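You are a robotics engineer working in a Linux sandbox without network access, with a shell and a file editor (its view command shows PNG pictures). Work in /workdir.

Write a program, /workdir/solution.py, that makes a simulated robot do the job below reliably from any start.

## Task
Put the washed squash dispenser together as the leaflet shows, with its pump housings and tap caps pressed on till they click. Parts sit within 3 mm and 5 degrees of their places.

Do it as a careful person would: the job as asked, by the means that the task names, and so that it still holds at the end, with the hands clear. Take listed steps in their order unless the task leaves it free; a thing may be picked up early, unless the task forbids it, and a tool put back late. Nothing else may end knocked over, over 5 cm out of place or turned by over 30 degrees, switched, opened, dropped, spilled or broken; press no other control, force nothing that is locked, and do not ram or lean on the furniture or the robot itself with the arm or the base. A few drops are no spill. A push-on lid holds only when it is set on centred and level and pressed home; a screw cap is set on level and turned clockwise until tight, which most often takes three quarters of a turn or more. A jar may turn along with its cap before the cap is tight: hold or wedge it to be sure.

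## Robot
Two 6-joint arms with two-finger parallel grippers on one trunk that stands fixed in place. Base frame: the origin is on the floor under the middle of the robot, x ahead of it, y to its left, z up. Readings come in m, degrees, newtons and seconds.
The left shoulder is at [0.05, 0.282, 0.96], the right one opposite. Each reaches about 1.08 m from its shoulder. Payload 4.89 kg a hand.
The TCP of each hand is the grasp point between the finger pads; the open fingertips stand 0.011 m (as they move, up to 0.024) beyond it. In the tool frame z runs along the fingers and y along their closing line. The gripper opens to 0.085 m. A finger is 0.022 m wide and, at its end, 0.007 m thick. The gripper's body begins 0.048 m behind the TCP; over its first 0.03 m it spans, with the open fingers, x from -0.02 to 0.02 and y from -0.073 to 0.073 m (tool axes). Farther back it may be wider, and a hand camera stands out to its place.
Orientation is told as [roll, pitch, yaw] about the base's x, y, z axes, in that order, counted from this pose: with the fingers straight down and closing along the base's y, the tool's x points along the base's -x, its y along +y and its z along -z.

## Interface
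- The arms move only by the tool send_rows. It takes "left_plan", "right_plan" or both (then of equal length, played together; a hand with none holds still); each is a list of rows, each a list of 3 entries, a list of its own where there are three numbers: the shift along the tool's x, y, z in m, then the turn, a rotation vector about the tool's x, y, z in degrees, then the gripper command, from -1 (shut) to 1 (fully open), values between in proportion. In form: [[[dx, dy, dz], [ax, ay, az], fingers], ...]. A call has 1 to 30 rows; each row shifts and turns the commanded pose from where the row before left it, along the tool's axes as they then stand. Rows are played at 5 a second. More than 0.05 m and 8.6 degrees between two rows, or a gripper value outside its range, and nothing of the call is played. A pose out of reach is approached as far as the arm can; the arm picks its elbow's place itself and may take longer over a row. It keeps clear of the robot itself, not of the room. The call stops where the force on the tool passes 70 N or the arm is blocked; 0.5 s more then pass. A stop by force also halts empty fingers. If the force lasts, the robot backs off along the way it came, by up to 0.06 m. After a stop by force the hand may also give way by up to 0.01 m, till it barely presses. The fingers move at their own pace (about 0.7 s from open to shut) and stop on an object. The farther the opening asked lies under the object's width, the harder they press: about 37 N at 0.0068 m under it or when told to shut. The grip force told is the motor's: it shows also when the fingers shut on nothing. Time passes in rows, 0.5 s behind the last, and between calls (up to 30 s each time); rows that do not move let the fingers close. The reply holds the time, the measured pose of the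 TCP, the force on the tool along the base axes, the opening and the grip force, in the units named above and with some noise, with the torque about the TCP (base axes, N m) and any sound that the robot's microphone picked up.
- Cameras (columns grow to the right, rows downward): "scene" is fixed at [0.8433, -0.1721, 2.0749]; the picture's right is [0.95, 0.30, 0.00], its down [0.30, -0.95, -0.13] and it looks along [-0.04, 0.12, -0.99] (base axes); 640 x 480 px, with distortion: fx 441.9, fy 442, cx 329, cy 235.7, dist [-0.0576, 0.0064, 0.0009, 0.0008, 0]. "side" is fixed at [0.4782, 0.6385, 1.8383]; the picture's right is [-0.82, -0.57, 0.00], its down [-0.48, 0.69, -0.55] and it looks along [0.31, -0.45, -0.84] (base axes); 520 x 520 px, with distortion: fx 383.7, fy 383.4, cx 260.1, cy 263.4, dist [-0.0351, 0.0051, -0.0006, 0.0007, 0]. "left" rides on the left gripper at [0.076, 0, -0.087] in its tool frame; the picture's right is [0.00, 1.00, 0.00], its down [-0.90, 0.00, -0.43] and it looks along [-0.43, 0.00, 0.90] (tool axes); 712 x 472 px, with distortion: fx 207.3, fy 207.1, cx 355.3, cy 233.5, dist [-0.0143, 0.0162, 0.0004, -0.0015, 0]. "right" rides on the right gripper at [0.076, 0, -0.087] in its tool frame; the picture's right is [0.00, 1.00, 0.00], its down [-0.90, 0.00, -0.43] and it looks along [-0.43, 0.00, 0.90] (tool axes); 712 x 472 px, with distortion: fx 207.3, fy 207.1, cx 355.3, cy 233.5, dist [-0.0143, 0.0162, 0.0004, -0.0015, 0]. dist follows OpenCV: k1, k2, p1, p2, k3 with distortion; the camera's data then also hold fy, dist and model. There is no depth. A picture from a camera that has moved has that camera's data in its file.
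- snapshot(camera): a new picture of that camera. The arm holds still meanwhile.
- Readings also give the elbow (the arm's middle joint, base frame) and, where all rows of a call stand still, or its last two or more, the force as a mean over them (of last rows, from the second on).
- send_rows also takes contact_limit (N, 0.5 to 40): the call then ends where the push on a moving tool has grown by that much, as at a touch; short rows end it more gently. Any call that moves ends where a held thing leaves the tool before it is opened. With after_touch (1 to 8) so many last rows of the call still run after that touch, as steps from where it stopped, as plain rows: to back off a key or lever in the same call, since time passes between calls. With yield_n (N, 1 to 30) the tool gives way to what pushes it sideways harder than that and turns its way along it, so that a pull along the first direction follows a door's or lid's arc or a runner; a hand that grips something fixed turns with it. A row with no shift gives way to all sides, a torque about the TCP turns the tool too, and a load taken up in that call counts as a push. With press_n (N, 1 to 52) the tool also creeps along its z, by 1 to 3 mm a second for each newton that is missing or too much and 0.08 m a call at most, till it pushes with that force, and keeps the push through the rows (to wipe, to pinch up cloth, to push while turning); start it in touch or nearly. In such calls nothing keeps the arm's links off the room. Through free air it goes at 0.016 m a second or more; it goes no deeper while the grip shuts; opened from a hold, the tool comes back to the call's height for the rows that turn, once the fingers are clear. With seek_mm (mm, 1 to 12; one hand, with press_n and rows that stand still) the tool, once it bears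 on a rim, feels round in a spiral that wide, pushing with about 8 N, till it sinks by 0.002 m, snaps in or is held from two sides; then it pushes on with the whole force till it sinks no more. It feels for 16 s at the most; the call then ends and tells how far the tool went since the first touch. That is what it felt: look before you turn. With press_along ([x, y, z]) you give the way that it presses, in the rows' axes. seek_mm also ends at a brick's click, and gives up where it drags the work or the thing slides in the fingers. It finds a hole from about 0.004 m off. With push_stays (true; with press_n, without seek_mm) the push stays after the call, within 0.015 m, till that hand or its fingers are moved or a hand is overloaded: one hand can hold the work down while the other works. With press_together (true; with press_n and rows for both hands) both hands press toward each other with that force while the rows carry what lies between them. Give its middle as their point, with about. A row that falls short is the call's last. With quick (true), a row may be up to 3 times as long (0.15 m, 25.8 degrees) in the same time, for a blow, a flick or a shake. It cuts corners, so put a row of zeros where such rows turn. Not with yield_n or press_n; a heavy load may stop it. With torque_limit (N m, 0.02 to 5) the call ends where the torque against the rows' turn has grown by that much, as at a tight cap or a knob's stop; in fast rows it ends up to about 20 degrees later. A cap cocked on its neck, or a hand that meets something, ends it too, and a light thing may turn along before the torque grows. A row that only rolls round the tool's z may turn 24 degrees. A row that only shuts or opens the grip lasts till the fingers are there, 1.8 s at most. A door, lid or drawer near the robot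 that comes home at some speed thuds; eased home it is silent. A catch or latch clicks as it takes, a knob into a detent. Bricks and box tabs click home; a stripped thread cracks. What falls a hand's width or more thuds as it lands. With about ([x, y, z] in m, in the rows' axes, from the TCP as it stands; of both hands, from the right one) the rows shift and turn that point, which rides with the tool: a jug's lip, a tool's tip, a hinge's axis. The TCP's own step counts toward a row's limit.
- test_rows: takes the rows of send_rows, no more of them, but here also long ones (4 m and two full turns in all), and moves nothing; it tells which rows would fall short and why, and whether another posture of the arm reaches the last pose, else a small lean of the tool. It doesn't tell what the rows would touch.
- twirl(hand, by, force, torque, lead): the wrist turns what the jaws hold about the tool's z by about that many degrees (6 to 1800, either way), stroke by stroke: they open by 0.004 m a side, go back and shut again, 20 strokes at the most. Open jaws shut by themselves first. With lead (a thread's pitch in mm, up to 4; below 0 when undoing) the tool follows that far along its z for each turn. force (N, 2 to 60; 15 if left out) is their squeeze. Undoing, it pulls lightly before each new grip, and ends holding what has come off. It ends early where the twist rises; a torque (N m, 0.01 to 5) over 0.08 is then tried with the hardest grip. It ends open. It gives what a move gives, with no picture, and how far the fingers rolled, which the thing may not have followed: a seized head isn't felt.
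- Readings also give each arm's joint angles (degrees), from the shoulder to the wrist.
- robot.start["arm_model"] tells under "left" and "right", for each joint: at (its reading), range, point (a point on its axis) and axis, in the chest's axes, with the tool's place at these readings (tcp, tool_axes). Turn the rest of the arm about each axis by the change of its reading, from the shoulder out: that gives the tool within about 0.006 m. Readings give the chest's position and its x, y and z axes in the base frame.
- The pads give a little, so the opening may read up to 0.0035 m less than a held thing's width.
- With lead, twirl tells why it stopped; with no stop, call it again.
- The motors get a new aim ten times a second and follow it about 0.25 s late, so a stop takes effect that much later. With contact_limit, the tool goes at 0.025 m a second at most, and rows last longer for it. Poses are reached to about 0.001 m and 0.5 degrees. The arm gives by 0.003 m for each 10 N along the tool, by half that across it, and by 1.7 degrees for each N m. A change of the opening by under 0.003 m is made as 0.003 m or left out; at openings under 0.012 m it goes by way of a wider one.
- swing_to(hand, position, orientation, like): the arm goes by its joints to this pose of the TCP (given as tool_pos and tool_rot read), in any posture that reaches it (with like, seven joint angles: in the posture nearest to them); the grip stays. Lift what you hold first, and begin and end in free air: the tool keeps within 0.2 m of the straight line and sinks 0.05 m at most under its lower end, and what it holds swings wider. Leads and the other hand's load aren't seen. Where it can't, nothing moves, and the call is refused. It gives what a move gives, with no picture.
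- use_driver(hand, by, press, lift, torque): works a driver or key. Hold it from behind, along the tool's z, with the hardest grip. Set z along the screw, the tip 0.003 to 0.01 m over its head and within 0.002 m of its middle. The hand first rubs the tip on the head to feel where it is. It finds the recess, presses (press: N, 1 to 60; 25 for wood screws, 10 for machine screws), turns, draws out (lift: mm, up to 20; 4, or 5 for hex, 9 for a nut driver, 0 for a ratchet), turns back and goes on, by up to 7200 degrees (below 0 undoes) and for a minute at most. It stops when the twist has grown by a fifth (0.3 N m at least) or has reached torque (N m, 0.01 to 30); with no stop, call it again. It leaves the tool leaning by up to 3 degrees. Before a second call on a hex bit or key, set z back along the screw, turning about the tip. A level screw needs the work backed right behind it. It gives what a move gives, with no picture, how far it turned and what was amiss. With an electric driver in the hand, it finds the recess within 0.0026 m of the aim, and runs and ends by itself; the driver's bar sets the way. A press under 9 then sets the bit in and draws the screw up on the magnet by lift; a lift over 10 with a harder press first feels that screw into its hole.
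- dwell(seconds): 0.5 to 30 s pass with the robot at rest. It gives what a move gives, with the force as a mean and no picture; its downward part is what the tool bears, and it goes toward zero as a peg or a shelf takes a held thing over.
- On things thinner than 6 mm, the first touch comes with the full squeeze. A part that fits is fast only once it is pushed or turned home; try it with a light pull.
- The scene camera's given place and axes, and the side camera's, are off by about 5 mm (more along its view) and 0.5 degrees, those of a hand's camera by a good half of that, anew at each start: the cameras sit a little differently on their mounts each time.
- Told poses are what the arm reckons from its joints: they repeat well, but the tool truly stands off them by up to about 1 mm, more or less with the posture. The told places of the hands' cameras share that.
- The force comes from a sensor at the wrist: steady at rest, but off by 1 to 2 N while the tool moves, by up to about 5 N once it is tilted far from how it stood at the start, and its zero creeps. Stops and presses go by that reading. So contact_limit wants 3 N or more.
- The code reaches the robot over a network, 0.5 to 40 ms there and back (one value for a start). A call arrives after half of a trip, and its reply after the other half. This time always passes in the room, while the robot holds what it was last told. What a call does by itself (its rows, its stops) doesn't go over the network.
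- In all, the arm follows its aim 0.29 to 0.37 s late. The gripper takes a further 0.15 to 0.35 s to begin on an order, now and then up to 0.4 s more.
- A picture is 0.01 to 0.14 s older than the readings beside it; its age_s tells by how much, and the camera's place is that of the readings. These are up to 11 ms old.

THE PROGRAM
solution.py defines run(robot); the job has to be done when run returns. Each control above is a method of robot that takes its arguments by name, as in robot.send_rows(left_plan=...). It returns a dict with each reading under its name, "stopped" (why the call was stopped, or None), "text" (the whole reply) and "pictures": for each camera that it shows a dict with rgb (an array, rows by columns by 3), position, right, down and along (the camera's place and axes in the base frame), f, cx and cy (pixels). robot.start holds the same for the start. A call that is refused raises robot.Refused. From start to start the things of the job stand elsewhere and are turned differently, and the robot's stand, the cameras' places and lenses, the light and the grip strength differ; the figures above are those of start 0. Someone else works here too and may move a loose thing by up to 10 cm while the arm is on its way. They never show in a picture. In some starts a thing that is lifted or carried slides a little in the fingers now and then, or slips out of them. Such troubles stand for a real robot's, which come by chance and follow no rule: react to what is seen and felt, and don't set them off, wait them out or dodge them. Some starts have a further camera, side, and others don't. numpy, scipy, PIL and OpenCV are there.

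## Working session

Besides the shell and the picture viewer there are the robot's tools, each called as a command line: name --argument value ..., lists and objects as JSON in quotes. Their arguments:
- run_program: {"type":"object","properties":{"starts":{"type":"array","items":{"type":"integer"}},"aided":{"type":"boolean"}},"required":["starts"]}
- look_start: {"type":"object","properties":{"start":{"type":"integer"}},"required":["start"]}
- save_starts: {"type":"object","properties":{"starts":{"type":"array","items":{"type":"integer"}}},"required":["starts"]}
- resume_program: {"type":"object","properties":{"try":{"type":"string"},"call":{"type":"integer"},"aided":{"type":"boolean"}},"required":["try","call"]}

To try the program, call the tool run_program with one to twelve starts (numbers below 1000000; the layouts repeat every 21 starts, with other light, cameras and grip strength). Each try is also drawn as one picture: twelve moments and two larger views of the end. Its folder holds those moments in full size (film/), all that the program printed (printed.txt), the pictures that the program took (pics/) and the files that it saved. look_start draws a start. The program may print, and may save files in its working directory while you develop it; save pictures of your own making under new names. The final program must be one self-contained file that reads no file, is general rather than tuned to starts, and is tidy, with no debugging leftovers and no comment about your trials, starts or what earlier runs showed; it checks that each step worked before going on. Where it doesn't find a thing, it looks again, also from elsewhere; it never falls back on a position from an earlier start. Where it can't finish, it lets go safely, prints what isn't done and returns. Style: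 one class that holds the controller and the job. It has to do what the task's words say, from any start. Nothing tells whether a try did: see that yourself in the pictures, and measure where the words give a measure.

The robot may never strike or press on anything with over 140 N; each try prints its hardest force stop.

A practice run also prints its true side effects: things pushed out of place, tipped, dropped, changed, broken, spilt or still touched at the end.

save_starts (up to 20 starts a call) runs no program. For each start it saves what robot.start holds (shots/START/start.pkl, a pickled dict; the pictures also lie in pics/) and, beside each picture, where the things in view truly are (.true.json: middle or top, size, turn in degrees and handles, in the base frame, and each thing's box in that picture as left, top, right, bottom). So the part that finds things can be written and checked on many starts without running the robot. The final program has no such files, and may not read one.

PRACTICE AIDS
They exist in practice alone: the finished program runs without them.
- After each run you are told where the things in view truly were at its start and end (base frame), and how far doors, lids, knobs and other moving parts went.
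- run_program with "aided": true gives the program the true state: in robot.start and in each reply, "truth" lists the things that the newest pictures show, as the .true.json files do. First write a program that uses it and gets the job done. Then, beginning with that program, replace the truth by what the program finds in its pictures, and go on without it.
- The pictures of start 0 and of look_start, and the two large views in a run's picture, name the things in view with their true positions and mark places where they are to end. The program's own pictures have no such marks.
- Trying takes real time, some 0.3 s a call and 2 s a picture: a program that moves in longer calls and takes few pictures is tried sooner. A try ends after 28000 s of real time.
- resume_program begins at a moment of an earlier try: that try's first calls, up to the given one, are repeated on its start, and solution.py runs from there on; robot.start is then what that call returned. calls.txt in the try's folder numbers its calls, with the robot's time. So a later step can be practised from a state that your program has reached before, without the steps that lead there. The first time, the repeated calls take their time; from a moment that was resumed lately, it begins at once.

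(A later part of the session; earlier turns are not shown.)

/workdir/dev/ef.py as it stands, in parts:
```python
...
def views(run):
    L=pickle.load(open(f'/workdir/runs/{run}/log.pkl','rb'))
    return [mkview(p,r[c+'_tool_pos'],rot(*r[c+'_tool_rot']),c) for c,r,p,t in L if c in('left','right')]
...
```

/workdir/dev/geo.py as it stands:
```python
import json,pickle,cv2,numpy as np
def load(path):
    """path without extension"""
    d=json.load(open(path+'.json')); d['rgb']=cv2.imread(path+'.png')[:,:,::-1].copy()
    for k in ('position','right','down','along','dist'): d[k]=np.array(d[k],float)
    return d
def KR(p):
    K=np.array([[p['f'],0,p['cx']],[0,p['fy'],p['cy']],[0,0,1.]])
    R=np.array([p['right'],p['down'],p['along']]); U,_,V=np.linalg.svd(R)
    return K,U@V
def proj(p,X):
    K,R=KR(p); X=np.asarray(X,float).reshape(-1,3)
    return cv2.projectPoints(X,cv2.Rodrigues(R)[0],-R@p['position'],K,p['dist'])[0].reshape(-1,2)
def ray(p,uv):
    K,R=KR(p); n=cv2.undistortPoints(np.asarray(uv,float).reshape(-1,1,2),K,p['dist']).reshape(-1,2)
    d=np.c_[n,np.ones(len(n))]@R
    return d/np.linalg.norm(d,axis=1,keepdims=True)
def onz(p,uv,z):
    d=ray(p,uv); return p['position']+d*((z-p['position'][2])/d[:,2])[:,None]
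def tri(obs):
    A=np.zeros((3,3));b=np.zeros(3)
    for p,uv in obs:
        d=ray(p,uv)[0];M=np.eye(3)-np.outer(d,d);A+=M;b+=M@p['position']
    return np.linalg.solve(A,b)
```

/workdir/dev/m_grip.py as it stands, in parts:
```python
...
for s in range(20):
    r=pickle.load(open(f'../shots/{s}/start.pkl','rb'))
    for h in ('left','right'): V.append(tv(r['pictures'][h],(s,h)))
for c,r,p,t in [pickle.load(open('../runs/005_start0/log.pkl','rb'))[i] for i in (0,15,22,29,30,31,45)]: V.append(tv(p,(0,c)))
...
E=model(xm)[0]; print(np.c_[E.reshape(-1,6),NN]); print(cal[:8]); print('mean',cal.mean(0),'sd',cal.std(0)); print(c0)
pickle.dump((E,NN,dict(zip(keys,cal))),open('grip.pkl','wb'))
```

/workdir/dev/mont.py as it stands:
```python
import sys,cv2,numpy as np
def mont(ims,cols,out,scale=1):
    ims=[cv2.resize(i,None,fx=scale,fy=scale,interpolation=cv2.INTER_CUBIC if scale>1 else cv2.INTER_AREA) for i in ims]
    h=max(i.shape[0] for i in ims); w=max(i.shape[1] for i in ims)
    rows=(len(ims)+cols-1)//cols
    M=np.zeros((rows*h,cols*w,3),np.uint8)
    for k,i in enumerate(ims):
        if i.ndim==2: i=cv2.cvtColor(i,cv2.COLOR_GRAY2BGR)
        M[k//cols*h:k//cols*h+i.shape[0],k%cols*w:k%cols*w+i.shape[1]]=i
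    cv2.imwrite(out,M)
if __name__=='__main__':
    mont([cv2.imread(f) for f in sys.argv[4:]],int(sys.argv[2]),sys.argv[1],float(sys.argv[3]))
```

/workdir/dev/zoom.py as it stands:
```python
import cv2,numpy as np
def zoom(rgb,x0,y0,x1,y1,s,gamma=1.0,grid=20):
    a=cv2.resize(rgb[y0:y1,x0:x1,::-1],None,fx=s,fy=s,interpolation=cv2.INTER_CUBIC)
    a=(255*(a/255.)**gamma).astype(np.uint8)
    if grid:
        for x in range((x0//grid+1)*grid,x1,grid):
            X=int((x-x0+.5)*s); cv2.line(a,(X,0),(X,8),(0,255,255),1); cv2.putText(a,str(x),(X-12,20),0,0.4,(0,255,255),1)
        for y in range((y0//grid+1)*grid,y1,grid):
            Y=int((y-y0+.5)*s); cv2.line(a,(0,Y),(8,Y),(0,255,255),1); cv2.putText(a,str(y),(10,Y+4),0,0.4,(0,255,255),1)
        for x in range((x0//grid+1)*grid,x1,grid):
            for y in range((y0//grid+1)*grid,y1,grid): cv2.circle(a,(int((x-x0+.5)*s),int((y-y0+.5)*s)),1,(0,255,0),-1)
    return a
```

```bash
cd /workdir
cat > dev/core.py <<'E'
from types import SimpleNamespace as Record

import cv2
import numpy as np
from scipy.spatial.transform import Rotation

MM = 0.001
UP = np.array([0.0, 0.0, 1.0])
SIDE = {"left": 1, "right": -1}

# ---------------------------------------------------------------- poses


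def frame(position=(0, 0, 0), rotation=None):
    pose = np.eye(4)
    pose[:3, 3] = position
    if rotation is not None:
        pose[:3, :3] = rotation
    return pose


def turn(axes, degrees):
    return Rotation.from_euler(axes, degrees, degrees=True).as_matrix()


def spin(vector):
    return Rotation.from_rotvec(vector, degrees=True).as_matrix()


def spin_of(rotation):
    return Rotation.from_matrix(rotation).as_rotvec(degrees=True)


def upright(position, yaw=0.0):
    return frame(position, turn("z", yaw))


def shifted(pose, shift):
    return frame(pose[:3, 3] + shift, pose[:3, :3])


def inverse(pose):
    return frame(-pose[:3, :3].T @ pose[:3, 3], pose[:3, :3].T)


def apply(pose, points):
    return np.asarray(points) @ pose[:3, :3].T + pose[:3, 3]


def yaw_of(pose):
    return np.degrees(np.arctan2(pose[1, 0], pose[0, 0]))


def tilt_of(pose):
    return np.degrees(np.arccos(np.clip(pose[2, 2], -1, 1)))


def wrap(degrees, period=360.0):
    return (degrees + period / 2) % period - period / 2


# ---------------------------------------------------------------- arm and hand

FINGERS_DOWN = np.diag([-1.0, 1.0, -1.0])
UPPER_ARM, FOREARM, WRIST_ASIDE, WRIST_AHEAD, HAND = 0.425, 0.392, 0.134, 0.1, 0.242
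OPEN = 0.085
CAMERA_MOUNT = frame([0.0764, 0, -0.0868], turn("y", -25.57) @ turn("z", 90))


def leaning(heading, lean, camera_on_top=True):
    """Tool axes with the fingers leaning towards the heading and closing level."""
    return turn("yz", [-lean, heading]) @ FINGERS_DOWN @ turn("z", 180 * camera_on_top)


def shoulder(hand):
    return np.array([0.06, 0.42 * SIDE[hand], 0.96])


def joints_for(hand, poses):
    """Joint angles for tool poses, and how far the arm is from being stretched out."""
    x, y, z = (poses[..., :3, i] for i in range(3))
    wrist = poses[..., :3, 3] - HAND * z - shoulder(hand)
    radius = np.maximum(np.hypot(wrist[..., 0], wrist[..., 1]), WRIST_ASIDE)
    pan = np.arctan2(wrist[..., 1], wrist[..., 0]) + SIDE[hand] * np.arcsin(WRIST_ASIDE / radius)
    ahead = np.stack([np.cos(pan), np.sin(pan), 0 * pan], -1)
    left = np.cross(UP, ahead)
    axis = np.cross(z, left)
    axis /= np.linalg.norm(axis, axis=-1, keepdims=True) + 1e-9
    wrist = wrist - WRIST_AHEAD * axis
    out, up = (wrist * ahead).sum(-1), wrist[..., 2]
    span = np.hypot(out, up)
    elbow = np.arccos(np.clip((span**2 - UPPER_ARM**2 - FOREARM**2) / (2 * UPPER_ARM * FOREARM), -1, 1))
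    lift = np.arctan2(out, up) - np.arctan2(FOREARM * np.sin(elbow), UPPER_ARM + FOREARM * np.cos(elbow))
    pitch = np.arctan2(axis[..., 2], (axis * ahead).sum(-1))
    swing = np.arcsin(np.clip((z * left).sum(-1), -1, 1))
    roll = np.arctan2((axis * y).sum(-1), -(axis * x).sum(-1))
    return np.degrees(np.stack([pan, lift, elbow, pitch, swing, roll], -1)), UPPER_ARM + FOREARM - span


def arm_at(hand, joints):
    """Tool poses for joint angles, and the corners of the arm from the elbow to the wrist."""
    pan, lift, elbow, pitch, swing, roll = np.moveaxis(np.radians(joints)[..., None], -2, 0)
    ahead = np.concatenate([np.cos(pan), np.sin(pan), 0 * pan], -1)
    left = np.cross(UP, ahead)
    first = shoulder(hand) + UPPER_ARM * (ahead * np.sin(lift) + UP * np.cos(lift))
    second = first + FOREARM * (ahead * np.sin(lift + elbow) + UP * np.cos(lift + elbow))
    third = second - SIDE[hand] * WRIST_ASIDE * left
    axis = ahead * np.cos(pitch) + UP * np.sin(pitch)
    fourth = third + WRIST_AHEAD * axis
    z = (ahead * np.sin(pitch) - UP * np.cos(pitch)) * np.cos(swing) + left * np.sin(swing)
    x = -axis * np.cos(roll) - np.cross(z, axis) * np.sin(roll)
    poses = np.zeros(z.shape[:-1] + (4, 4))
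    poses[..., :3, :] = np.stack([x, np.cross(z, x), z, fourth + HAND * z], -1)
    poses[..., 3, 3] = 1
    return poses, np.stack([first, second, third, fourth], -2)


def fingertip(gap):
    """How far the fingertips stand beyond the TCP at this opening."""
    return np.sqrt(0.0575**2 - (gap / 2 - 0.0055) ** 2) - 0.033


def hand_blocks(gap):
    """Convex pieces that cover the gripper as its own camera sees it (tool axes)."""
    y, tip = gap / 2 / MM, fingertip(gap) / MM
    outlines = [(12, [(y, tip), (y + 8, tip), (y + 8, tip - 38), (y, tip - 38)]),
                (8, [(y + 6, tip - 6), (y + 14, tip - 12), (y + 15, tip - 38), (y + 28, tip - 46), (y + 6, tip - 50)]),
                (19, [(y + 1, tip - 42), (y + 13, tip - 38), (y + 16, tip - 46), (20, -80), (5, -75)]),
                (14, [(y + 18, tip - 46), (y + 31, tip - 45), (max(y + 30, 60), -75), (y + 18, -75)]),
                (20, [(0, -48), (24, -48), (30, -75), (0, -75)])]
    return [np.array([(x, side * b, c) for x in (-half, half) for b, c in points]) * MM
            for half, points in outlines for side in (-1, 1)]


# ---------------------------------------------------------------- cameras

# Each channel is a mix of red, green and blue in which a part stands out from what lies round it.
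CHANNELS = {"dark": (-0.5, -0.5, 0), "light": (0.33, 0.33, 0.33), "any": (0.33, 0.33, 0.33),
            "white": (0, 0, 1), "red": (1, -1.3, 0), "blue": (-0.55, 0, 1), "steel": (-1.1, 0, 1.6)}


def make_view(picture, pose):
    rgb = np.asarray(picture["rgb"])
    return Record(rgb=rgb, pose=pose, focal=np.array([picture["f"], picture.get("fy", picture["f"])]),
                  centre=np.array([picture["cx"], picture["cy"]]), dist=np.array(picture.get("dist", [0.0] * 5)),
                  free=np.ones(rgb.shape[:2], np.uint8), channels={})


def project(view, points):
    local = (points - view.pose[:3, 3]) @ view.pose[:3, :3]
    depth = np.maximum(local[..., 2], 1e-3)
    x, y = local[..., 0] / depth, local[..., 1] / depth
    r2 = np.minimum(x * x + y * y, 5.0)
    k1, k2, p1, p2, k3 = view.dist
    gain = 1 + r2 * (k1 + r2 * (k2 + r2 * k3))
    bent = np.stack([x * gain + 2 * p1 * x * y + p2 * (r2 + 2 * x * x),
                     y * gain + p1 * (r2 + 2 * y * y) + 2 * p2 * x * y], -1)
    return np.clip(bent * view.focal + view.centre, -5000, 5000)


def sample(image, pixels, mode=cv2.INTER_LINEAR):
    grid = pixels.astype(np.float32).reshape(-1, pixels.shape[-2], 2)
    values = cv2.remap(image, grid, None, mode, borderMode=cv2.BORDER_CONSTANT, borderValue=0)
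    return values.reshape(pixels.shape[:-1] + image.shape[2:])


def cover(view, points, margin=3):
    """Mark the convex hull of these points as hiding what lies behind it."""
    hull = cv2.convexHull(project(view, points).astype(np.int32))
    cv2.fillConvexPoly(view.free, hull, 0)
    cv2.polylines(view.free, [hull], True, 0, 2 * margin + 1)


def channel(view, name):
    if name not in view.channels:
        mix = view.rgb.astype(np.float32) @ np.array(CHANNELS[name], np.float32)
        view.channels[name] = cv2.GaussianBlur(mix, (0, 0), 0.6)
    return view.channels[name]


# ---------------------------------------------------------------- outlines (mm, in the part's frame)
# An edge is (points, tangents, outward directions, channel); eye is the camera's place.


def ring(radius, z, colour, inward=False, at=(0, 0), keep=None):
    angle = np.linspace(0, 2 * np.pi, int(np.clip(2.5 * radius, 20, 64)), endpoint=False)
    out = np.c_[np.cos(angle), np.sin(angle), 0 * angle]
    points = np.array([*at, z]) + radius * out
    chosen = np.ones(len(out), bool) if keep is None else keep(points, -out if inward else out)
    return points[chosen], np.cross(UP, out)[chosen], (-out if inward else out)[chosen], colour


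def stroke(a, b, out, colour, count=16):
    a, b = np.array(a, float), np.array(b, float)
    along = np.linspace(0.08, 0.92, count)[:, None]
    return (a + (b - a) * along, np.tile((b - a) / np.linalg.norm(b - a), (count, 1)),
            np.tile(np.array(out, float), (count, 1)), colour)


def facing(eye, wanted=True):
    return lambda points, out: (((eye - points) * out).sum(1) > 0) == wanted


def flanks(eye, radius, low, high, colour, at=(0, 0)):
    """The two straight sides of a cylinder's silhouette."""
    away = eye[:2] - at
    if np.linalg.norm(away) * (high - low) < 4 * np.linalg.norm(eye - [*at, high]) or np.linalg.norm(away) < 1.5 * radius:
        return []
    edges = []
    for side in (-1, 1):
        angle = np.arctan2(away[1], away[0]) + side * np.arccos(radius / np.linalg.norm(away))
        out = np.array([np.cos(angle), np.sin(angle), 0])
        foot = np.array([*at, 0]) + radius * out
        edges.append(stroke(foot + low * UP, foot + high * UP, out, colour, 6))
    return edges


def drum(eye, radius, low, high, colour):
    return [ring(radius, high, colour, keep=facing(eye, eye[2] < high)),
            ring(radius, low, colour, keep=facing(eye, eye[2] > low))] + flanks(eye, radius, low, high, colour)


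def slab(eye, half_x, half_y, low, high, colour, centre=0.0):
    edges = []
    for out, along in (((1, 0), (0, 1)), ((-1, 0), (0, 1)), ((0, 1), (1, 0)), ((0, -1), (1, 0))):
        middle = np.array(out) * (half_x, half_y) + (centre, 0)
        reach = np.array(along) * (half_x, half_y)
        z = low if (eye[:2] - middle) @ out > 0 else high
        edges.append(stroke([*(middle - reach), z], [*(middle + reach), z], [*out, 0], colour,
                            int(8 + reach.sum() / 4)))
    return edges


def seal_edges(eye):
    return drum(eye, 29, 0.5, 9.3, "red") + [ring(23.1, 9, "red", True, keep=facing(eye, False)),
                                             ring(23.1, 0.5, "red", True, keep=facing(eye))]


def bush_edges(eye):
    return [ring(5.95, 14, "white"), ring(3.2, 14, "white", True)]


def impeller_edges(eye):
    return drum(eye, 17.9, 0, 6.5, "dark")


def housing_edges(eye):
    return drum(eye, 25.3, 0.3, 27.3, "blue") + [ring(6.3, 40, "blue", True)]


def tube_edges(eye):
    return [ring(6, 64, "white"), ring(3.8, 64, "white", True)] + flanks(eye, 6, 20, 60, "white")


def piston_edges(eye):
    return [ring(5.9, 44, "white", keep=facing(eye, False)), ring(6.8, 0.5, "red", keep=facing(eye))] + flanks(eye, 6, 24, 44, "white") + flanks(eye, 6.8, 0, 22, "red")


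def cap_edges(eye):
    return drum(eye, 16.8, 0, 24, "dark") + drum(eye, 9.7, 24, 30, "red")


def pan_edges(eye):
    return slab(eye, 28, 105, 0.5, 21.7, "dark")


def grid_edges(eye):
    return slab(eye, 23.5, 100.5, 0, 17, "steel")


def lid_edges(eye):
    return slab(eye, 71.7, 58.7, 7.7, 10, "dark")


TAP = (-128.0, 0.0)


def tap_edges(eye):
    return [ring(12.3, 44, "white", at=TAP), ring(7.5, 44, "white", True, at=TAP)]


def bowl_edges(eye):
    return ([ring(35, 9.7, "light", keep=facing(eye, False)), ring(29.6, 9.7, "light", True)] + tap_edges(eye)
            + slab(eye, 70.2, 56.7, 134.7, 134.7, "white", -21))


def hub_edges(eye, at=(0, 0)):
    return [ring(21.8, 163, "light", at=at)]


def base_edges(eye):
    edges = hub_edges(eye, (0, 63)) + hub_edges(eye, (0, -63))
    if eye[0] < 50:
        edges.append(stroke([55.4, -115, 133.5], [55.4, 115, 133.5], [1, 0, 0], "dark", 30))
    z = 0 if eye[0] < -171 else 10
    if eye[0] < -80:
        edges.append(stroke([-171.4, -128, z], [-171.4, 128, z], [-1, 0, 0], "dark", 30))
    for side in (-1, 1):
        if side * eye[1] < 120:
            edges.append(stroke([-85, side * 129, 139], [45, side * 129, 139], [0, side, 0], "dark", 20))
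        if eye[0] < -100:
            z = 0 if side * eye[1] > 130 else 10
            edges.append(stroke([-171, side * 130.4, z], [-105, side * 130.4, z], [0, side, 0], "dark", 10))
    return edges


# Straight edges of one open finger and the palm: two ends, the outward direction and the number of samples.
GRIPPER_LINES = [
GRIPLINES]


def gripper_edges(eye):
    return [stroke(*(np.array(line[:3]) * [1, side, 1]), "dark", line[3]) for line in GRIPPER_LINES for side in (-1, 1)]


def match_edges(view, edges, pose, reach):
    """For each visible outline point the nearest strong edge along its normal in the picture."""
    steps = np.arange(-reach - 1, reach + 1.01, 0.25)
    found = []
    for points, tangents, outs, colour in edges(apply(inverse(pose), view.pose[:3, 3]) / MM):
        if not len(points):
            continue
        world = apply(pose, points * MM)
        pixels = project(view, world)
        seen = sample(view.free, pixels, cv2.INTER_NEAREST) > 0
        if not seen.any():
            continue
        world, pixels = world[seen], pixels[seen]
        along = project(view, world + 1e-4 * tangents[seen] @ pose[:3, :3].T) - pixels
        along /= np.linalg.norm(along, axis=1, keepdims=True) + 1e-12
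        normal = along[:, ::-1] * [-1, 1]
        outward = project(view, world + 1e-4 * outs[seen] @ pose[:3, :3].T) - pixels
        normal *= np.where((normal * outward).sum(1) < 0, -1, 1)[:, None]
        line = pixels[:, None] + steps[:, None] * normal[:, None]
        profile = sum(sample(channel(view, colour), line + k * along[:, None], cv2.INTER_CUBIC) for k in (-1, 0, 1)) / 3
        drop = profile[:, :-4] - profile[:, 4:]
        if colour == "any":
            drop = np.abs(drop)
        before, here, after = drop[:, :-2], drop[:, 1:-1], drop[:, 2:]
        merit = here * ((here >= before) & (here > after)) * np.exp(-0.5 * (steps[3:-3] / reach) ** 2)
        best = np.arange(len(merit)), merit.argmax(1)
        offset = steps[3:-3][best[1]] + 0.125 * (before - after)[best] / np.minimum((before - 2 * here + after)[best], -1e-6)
        strength = np.where(merit[best] > 0, here[best], 0)
        found.append(np.c_[points[seen] * MM, pixels + np.clip(offset, -reach - 1, reach + 1)[:, None] * normal, normal, strength])
    return np.vstack(found) if found else np.zeros((0, 8))


def fit(edges, views, guess, spread, reaches=(6, 4, 2.5, 1.5)):
    """Move a part from the guess till its outline lies on the edges in the views.

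    spread: how far the guess may be off along (mm) and about (degrees) the part's axes."""
    def moved(x):
        return guess @ frame(x[:3] * MM, spin(x[3:]))

    def misses(x):
        pose = moved(x)
        return np.concatenate([((project(view, apply(pose, m[:, :3])) - m[:, 3:5]) * m[:, 5:7]).sum(1)
                               for view, m in zip(views, matches)])

    x, stiffness = np.zeros(6), 1 / np.maximum(spread, 1e-3) ** 2
    for reach in reaches:
        matches = [match_edges(view, edges, moved(x), reach) for view in views]
        strength = np.concatenate([m[:, 7] for m in matches])
        if len(strength) < 8:
            return Record(pose=guess, score=0.0, count=0, doubt=np.array(spread, float))
        trust = np.clip((strength - 2) / 10, 0, 1)
        miss = misses(x)
        slope = np.stack([(misses(x + 1e-3 * step) - miss) / 1e-3 for step in np.eye(6)], 1)
        change = np.zeros(6)
        for width in np.geomspace(reach, max(0.35, reach / 6), 6):
            weight = trust / (1 + ((miss + slope @ change) / width) ** 2) / max(1.0, reach / 2) ** 2
            normal = slope.T @ (slope * weight[:, None]) + np.diag(stiffness)
            change = -np.linalg.solve(normal, slope.T @ (weight * miss) + stiffness * x)
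        x = x + change
    good = (np.abs(misses(x)) < 0.8) & (strength > 4)
    return Record(pose=moved(x), score=good.mean(), count=int(good.sum()), doubt=np.sqrt(np.diag(np.linalg.inv(normal))))
E
cd dev; python3 - <<'E'
import pickle,numpy as np
E,NN,c=pickle.load(open('grip.pkl','rb'))
npts=[16,12,12,12,12,6,5,6,6,6,5]
s=''.join(f"    ({tuple(np.round(e[0],2).tolist())}, {tuple(np.round(e[1],2).tolist())}, {tuple((np.round(n,1)+0).tolist())}, {k}),\n" for e,n,k in zip(E,NN,npts))
t=open('core.py').read().replace('GRIPLINES',s); open('core.py','w').write(t); print(s)
from core import *
print(CAMERA_MOUNT.round(3))
import time
for s in range(20):
    r=pickle.load(open(f'../shots/{s}/start.pkl','rb'))
    for h in ('left','right'):
        v=make_view(r['pictures'][h],CAMERA_MOUNT); t=time.time()
        f=fit(gripper_edges,[v],np.eye(4),[3,3,3,.3,.3,.3],(20,14,8,4,2,1.5))
        M=inverse(f.pose)@CAMERA_MOUNT
        d=np.r_[(M[:3,3]-CAMERA_MOUNT[:3,3])*1e3,spin_of(M[:3,:3]@CAMERA_MOUNT[:3,:3].T)]
        if s<4 or np.abs(d-c[(s,h)][:6]).max()>0.25: print(s,h,(d-c[(s,h)][:6]).round(2),round(f.score,2),f.doubt.round(2),round(time.time()-t,2))
q,sl=joints_for('left',frame([0.96,0.07,0.92],leaning(-30,40))); print(q,sl,arm_at('left',q)[0]-frame([0.96,0.07,0.92],leaning(-30,40)))
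E
```

```text
    ((12.09, -71.54, -59.43), (12.11, -73.58, -43.15), (0.7, -0.7, -0.1), 16),
    ((-11.56, -59.94, -55.39), (-11.58, -61.69, -41.83), (-0.5, 0.8, 0.1), 12),
    ((17.04, -39.35, -54.9), (16.9, -30.83, -64.94), (0.2, -0.7, -0.6), 12),
    ((16.66, -30.55, -46.85), (16.7, -21.04, -57.95), (0.0, 0.8, 0.7), 12),
    ((-9.12, -41.9, 3.91), (-9.94, -42.29, -25.84), (-0.4, 0.9, 0.0), 12),
    ((7.1, -42.06, 10.6), (-6.6, -42.23, 10.95), (0.0, 0.9, 0.4), 6),
    ((11.85, -47.55, 7.58), (10.74, -42.38, 8.99), (0.8, 0.0, 0.6), 5),
    ((7.38, -55.86, -10.14), (7.2, -56.02, -21.95), (0.6, -0.8, 0.0), 6),
    ((7.48, -66.29, -32.35), (6.66, -61.72, -29.75), (0.7, -0.2, 0.7), 6),
    ((10.01, -14.39, -47.32), (9.82, -8.0, -47.19), (0.5, 0.0, 0.9), 6),
    ((9.91, -6.28, -47.7), (9.72, -1.28, -48.94), (0.4, 0.2, 0.9), 5),

[[ 0.    -0.902 -0.432  0.076]
 [ 1.     0.     0.     0.   ]
 [ 0.    -0.432  0.902 -0.087]
 [ 0.     0.     0.     1.   ]]
0 left [-0.01 -0.02  0.04 -0.01 -0.04 -0.  ] 0.94 [0.11 0.06 0.04 0.11 0.14 0.05] 0.03
0 right [-0.01 -0.07 -0.01 -0.04  0.01 -0.02] 0.87 [0.14 0.07 0.05 0.12 0.16 0.06] 0.04
1 left [ 0.08 -0.04  0.06 -0.   -0.03 -0.02] 0.89 [0.15 0.07 0.06 0.12 0.17 0.06] 0.04
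1 right [ 0.01 -0.04 -0.01 -0.03  0.03 -0.01] 0.92 [0.14 0.07 0.05 0.11 0.16 0.05] 0.04
2 left [ 0.01  0.01 -0.01  0.    0.01  0.01] 0.91 [0.13 0.07 0.05 0.11 0.15 0.05] 0.04
2 right [-0.08  0.05 -0.06  0.03  0.04  0.01] 0.94 [0.13 0.07 0.05 0.11 0.16 0.05] 0.04
3 left [ 0.04  0.05 -0.    0.04  0.02  0.01] 0.88 [0.14 0.07 0.05 0.11 0.17 0.06] 0.04
3 right [ 0.09 -0.9   0.76 -0.06 -0.22 -0.37] 0.92 [0.13 0.07 0.05 0.12 0.15 0.05] 0.04
[ -10.08558603   57.49189413   54.21083919   38.27073994  -12.64700496
 -164.48948419] 0.08957593611839354 [[-1.11022302e-16  2.77555756e-16 -1.11022302e-16  7.92181876e-11]
 [ 3.33066907e-16  1.11022302e-16  0.00000000e+00 -1.40903539e-11]
 [ 0.00000000e+00  2.26592553e-16  2.22044605e-16  6.34780006e-11]
 [ 0.00000000e+00  0.00000000e+00  0.00000000e+00  0.00000000e+00]]
```

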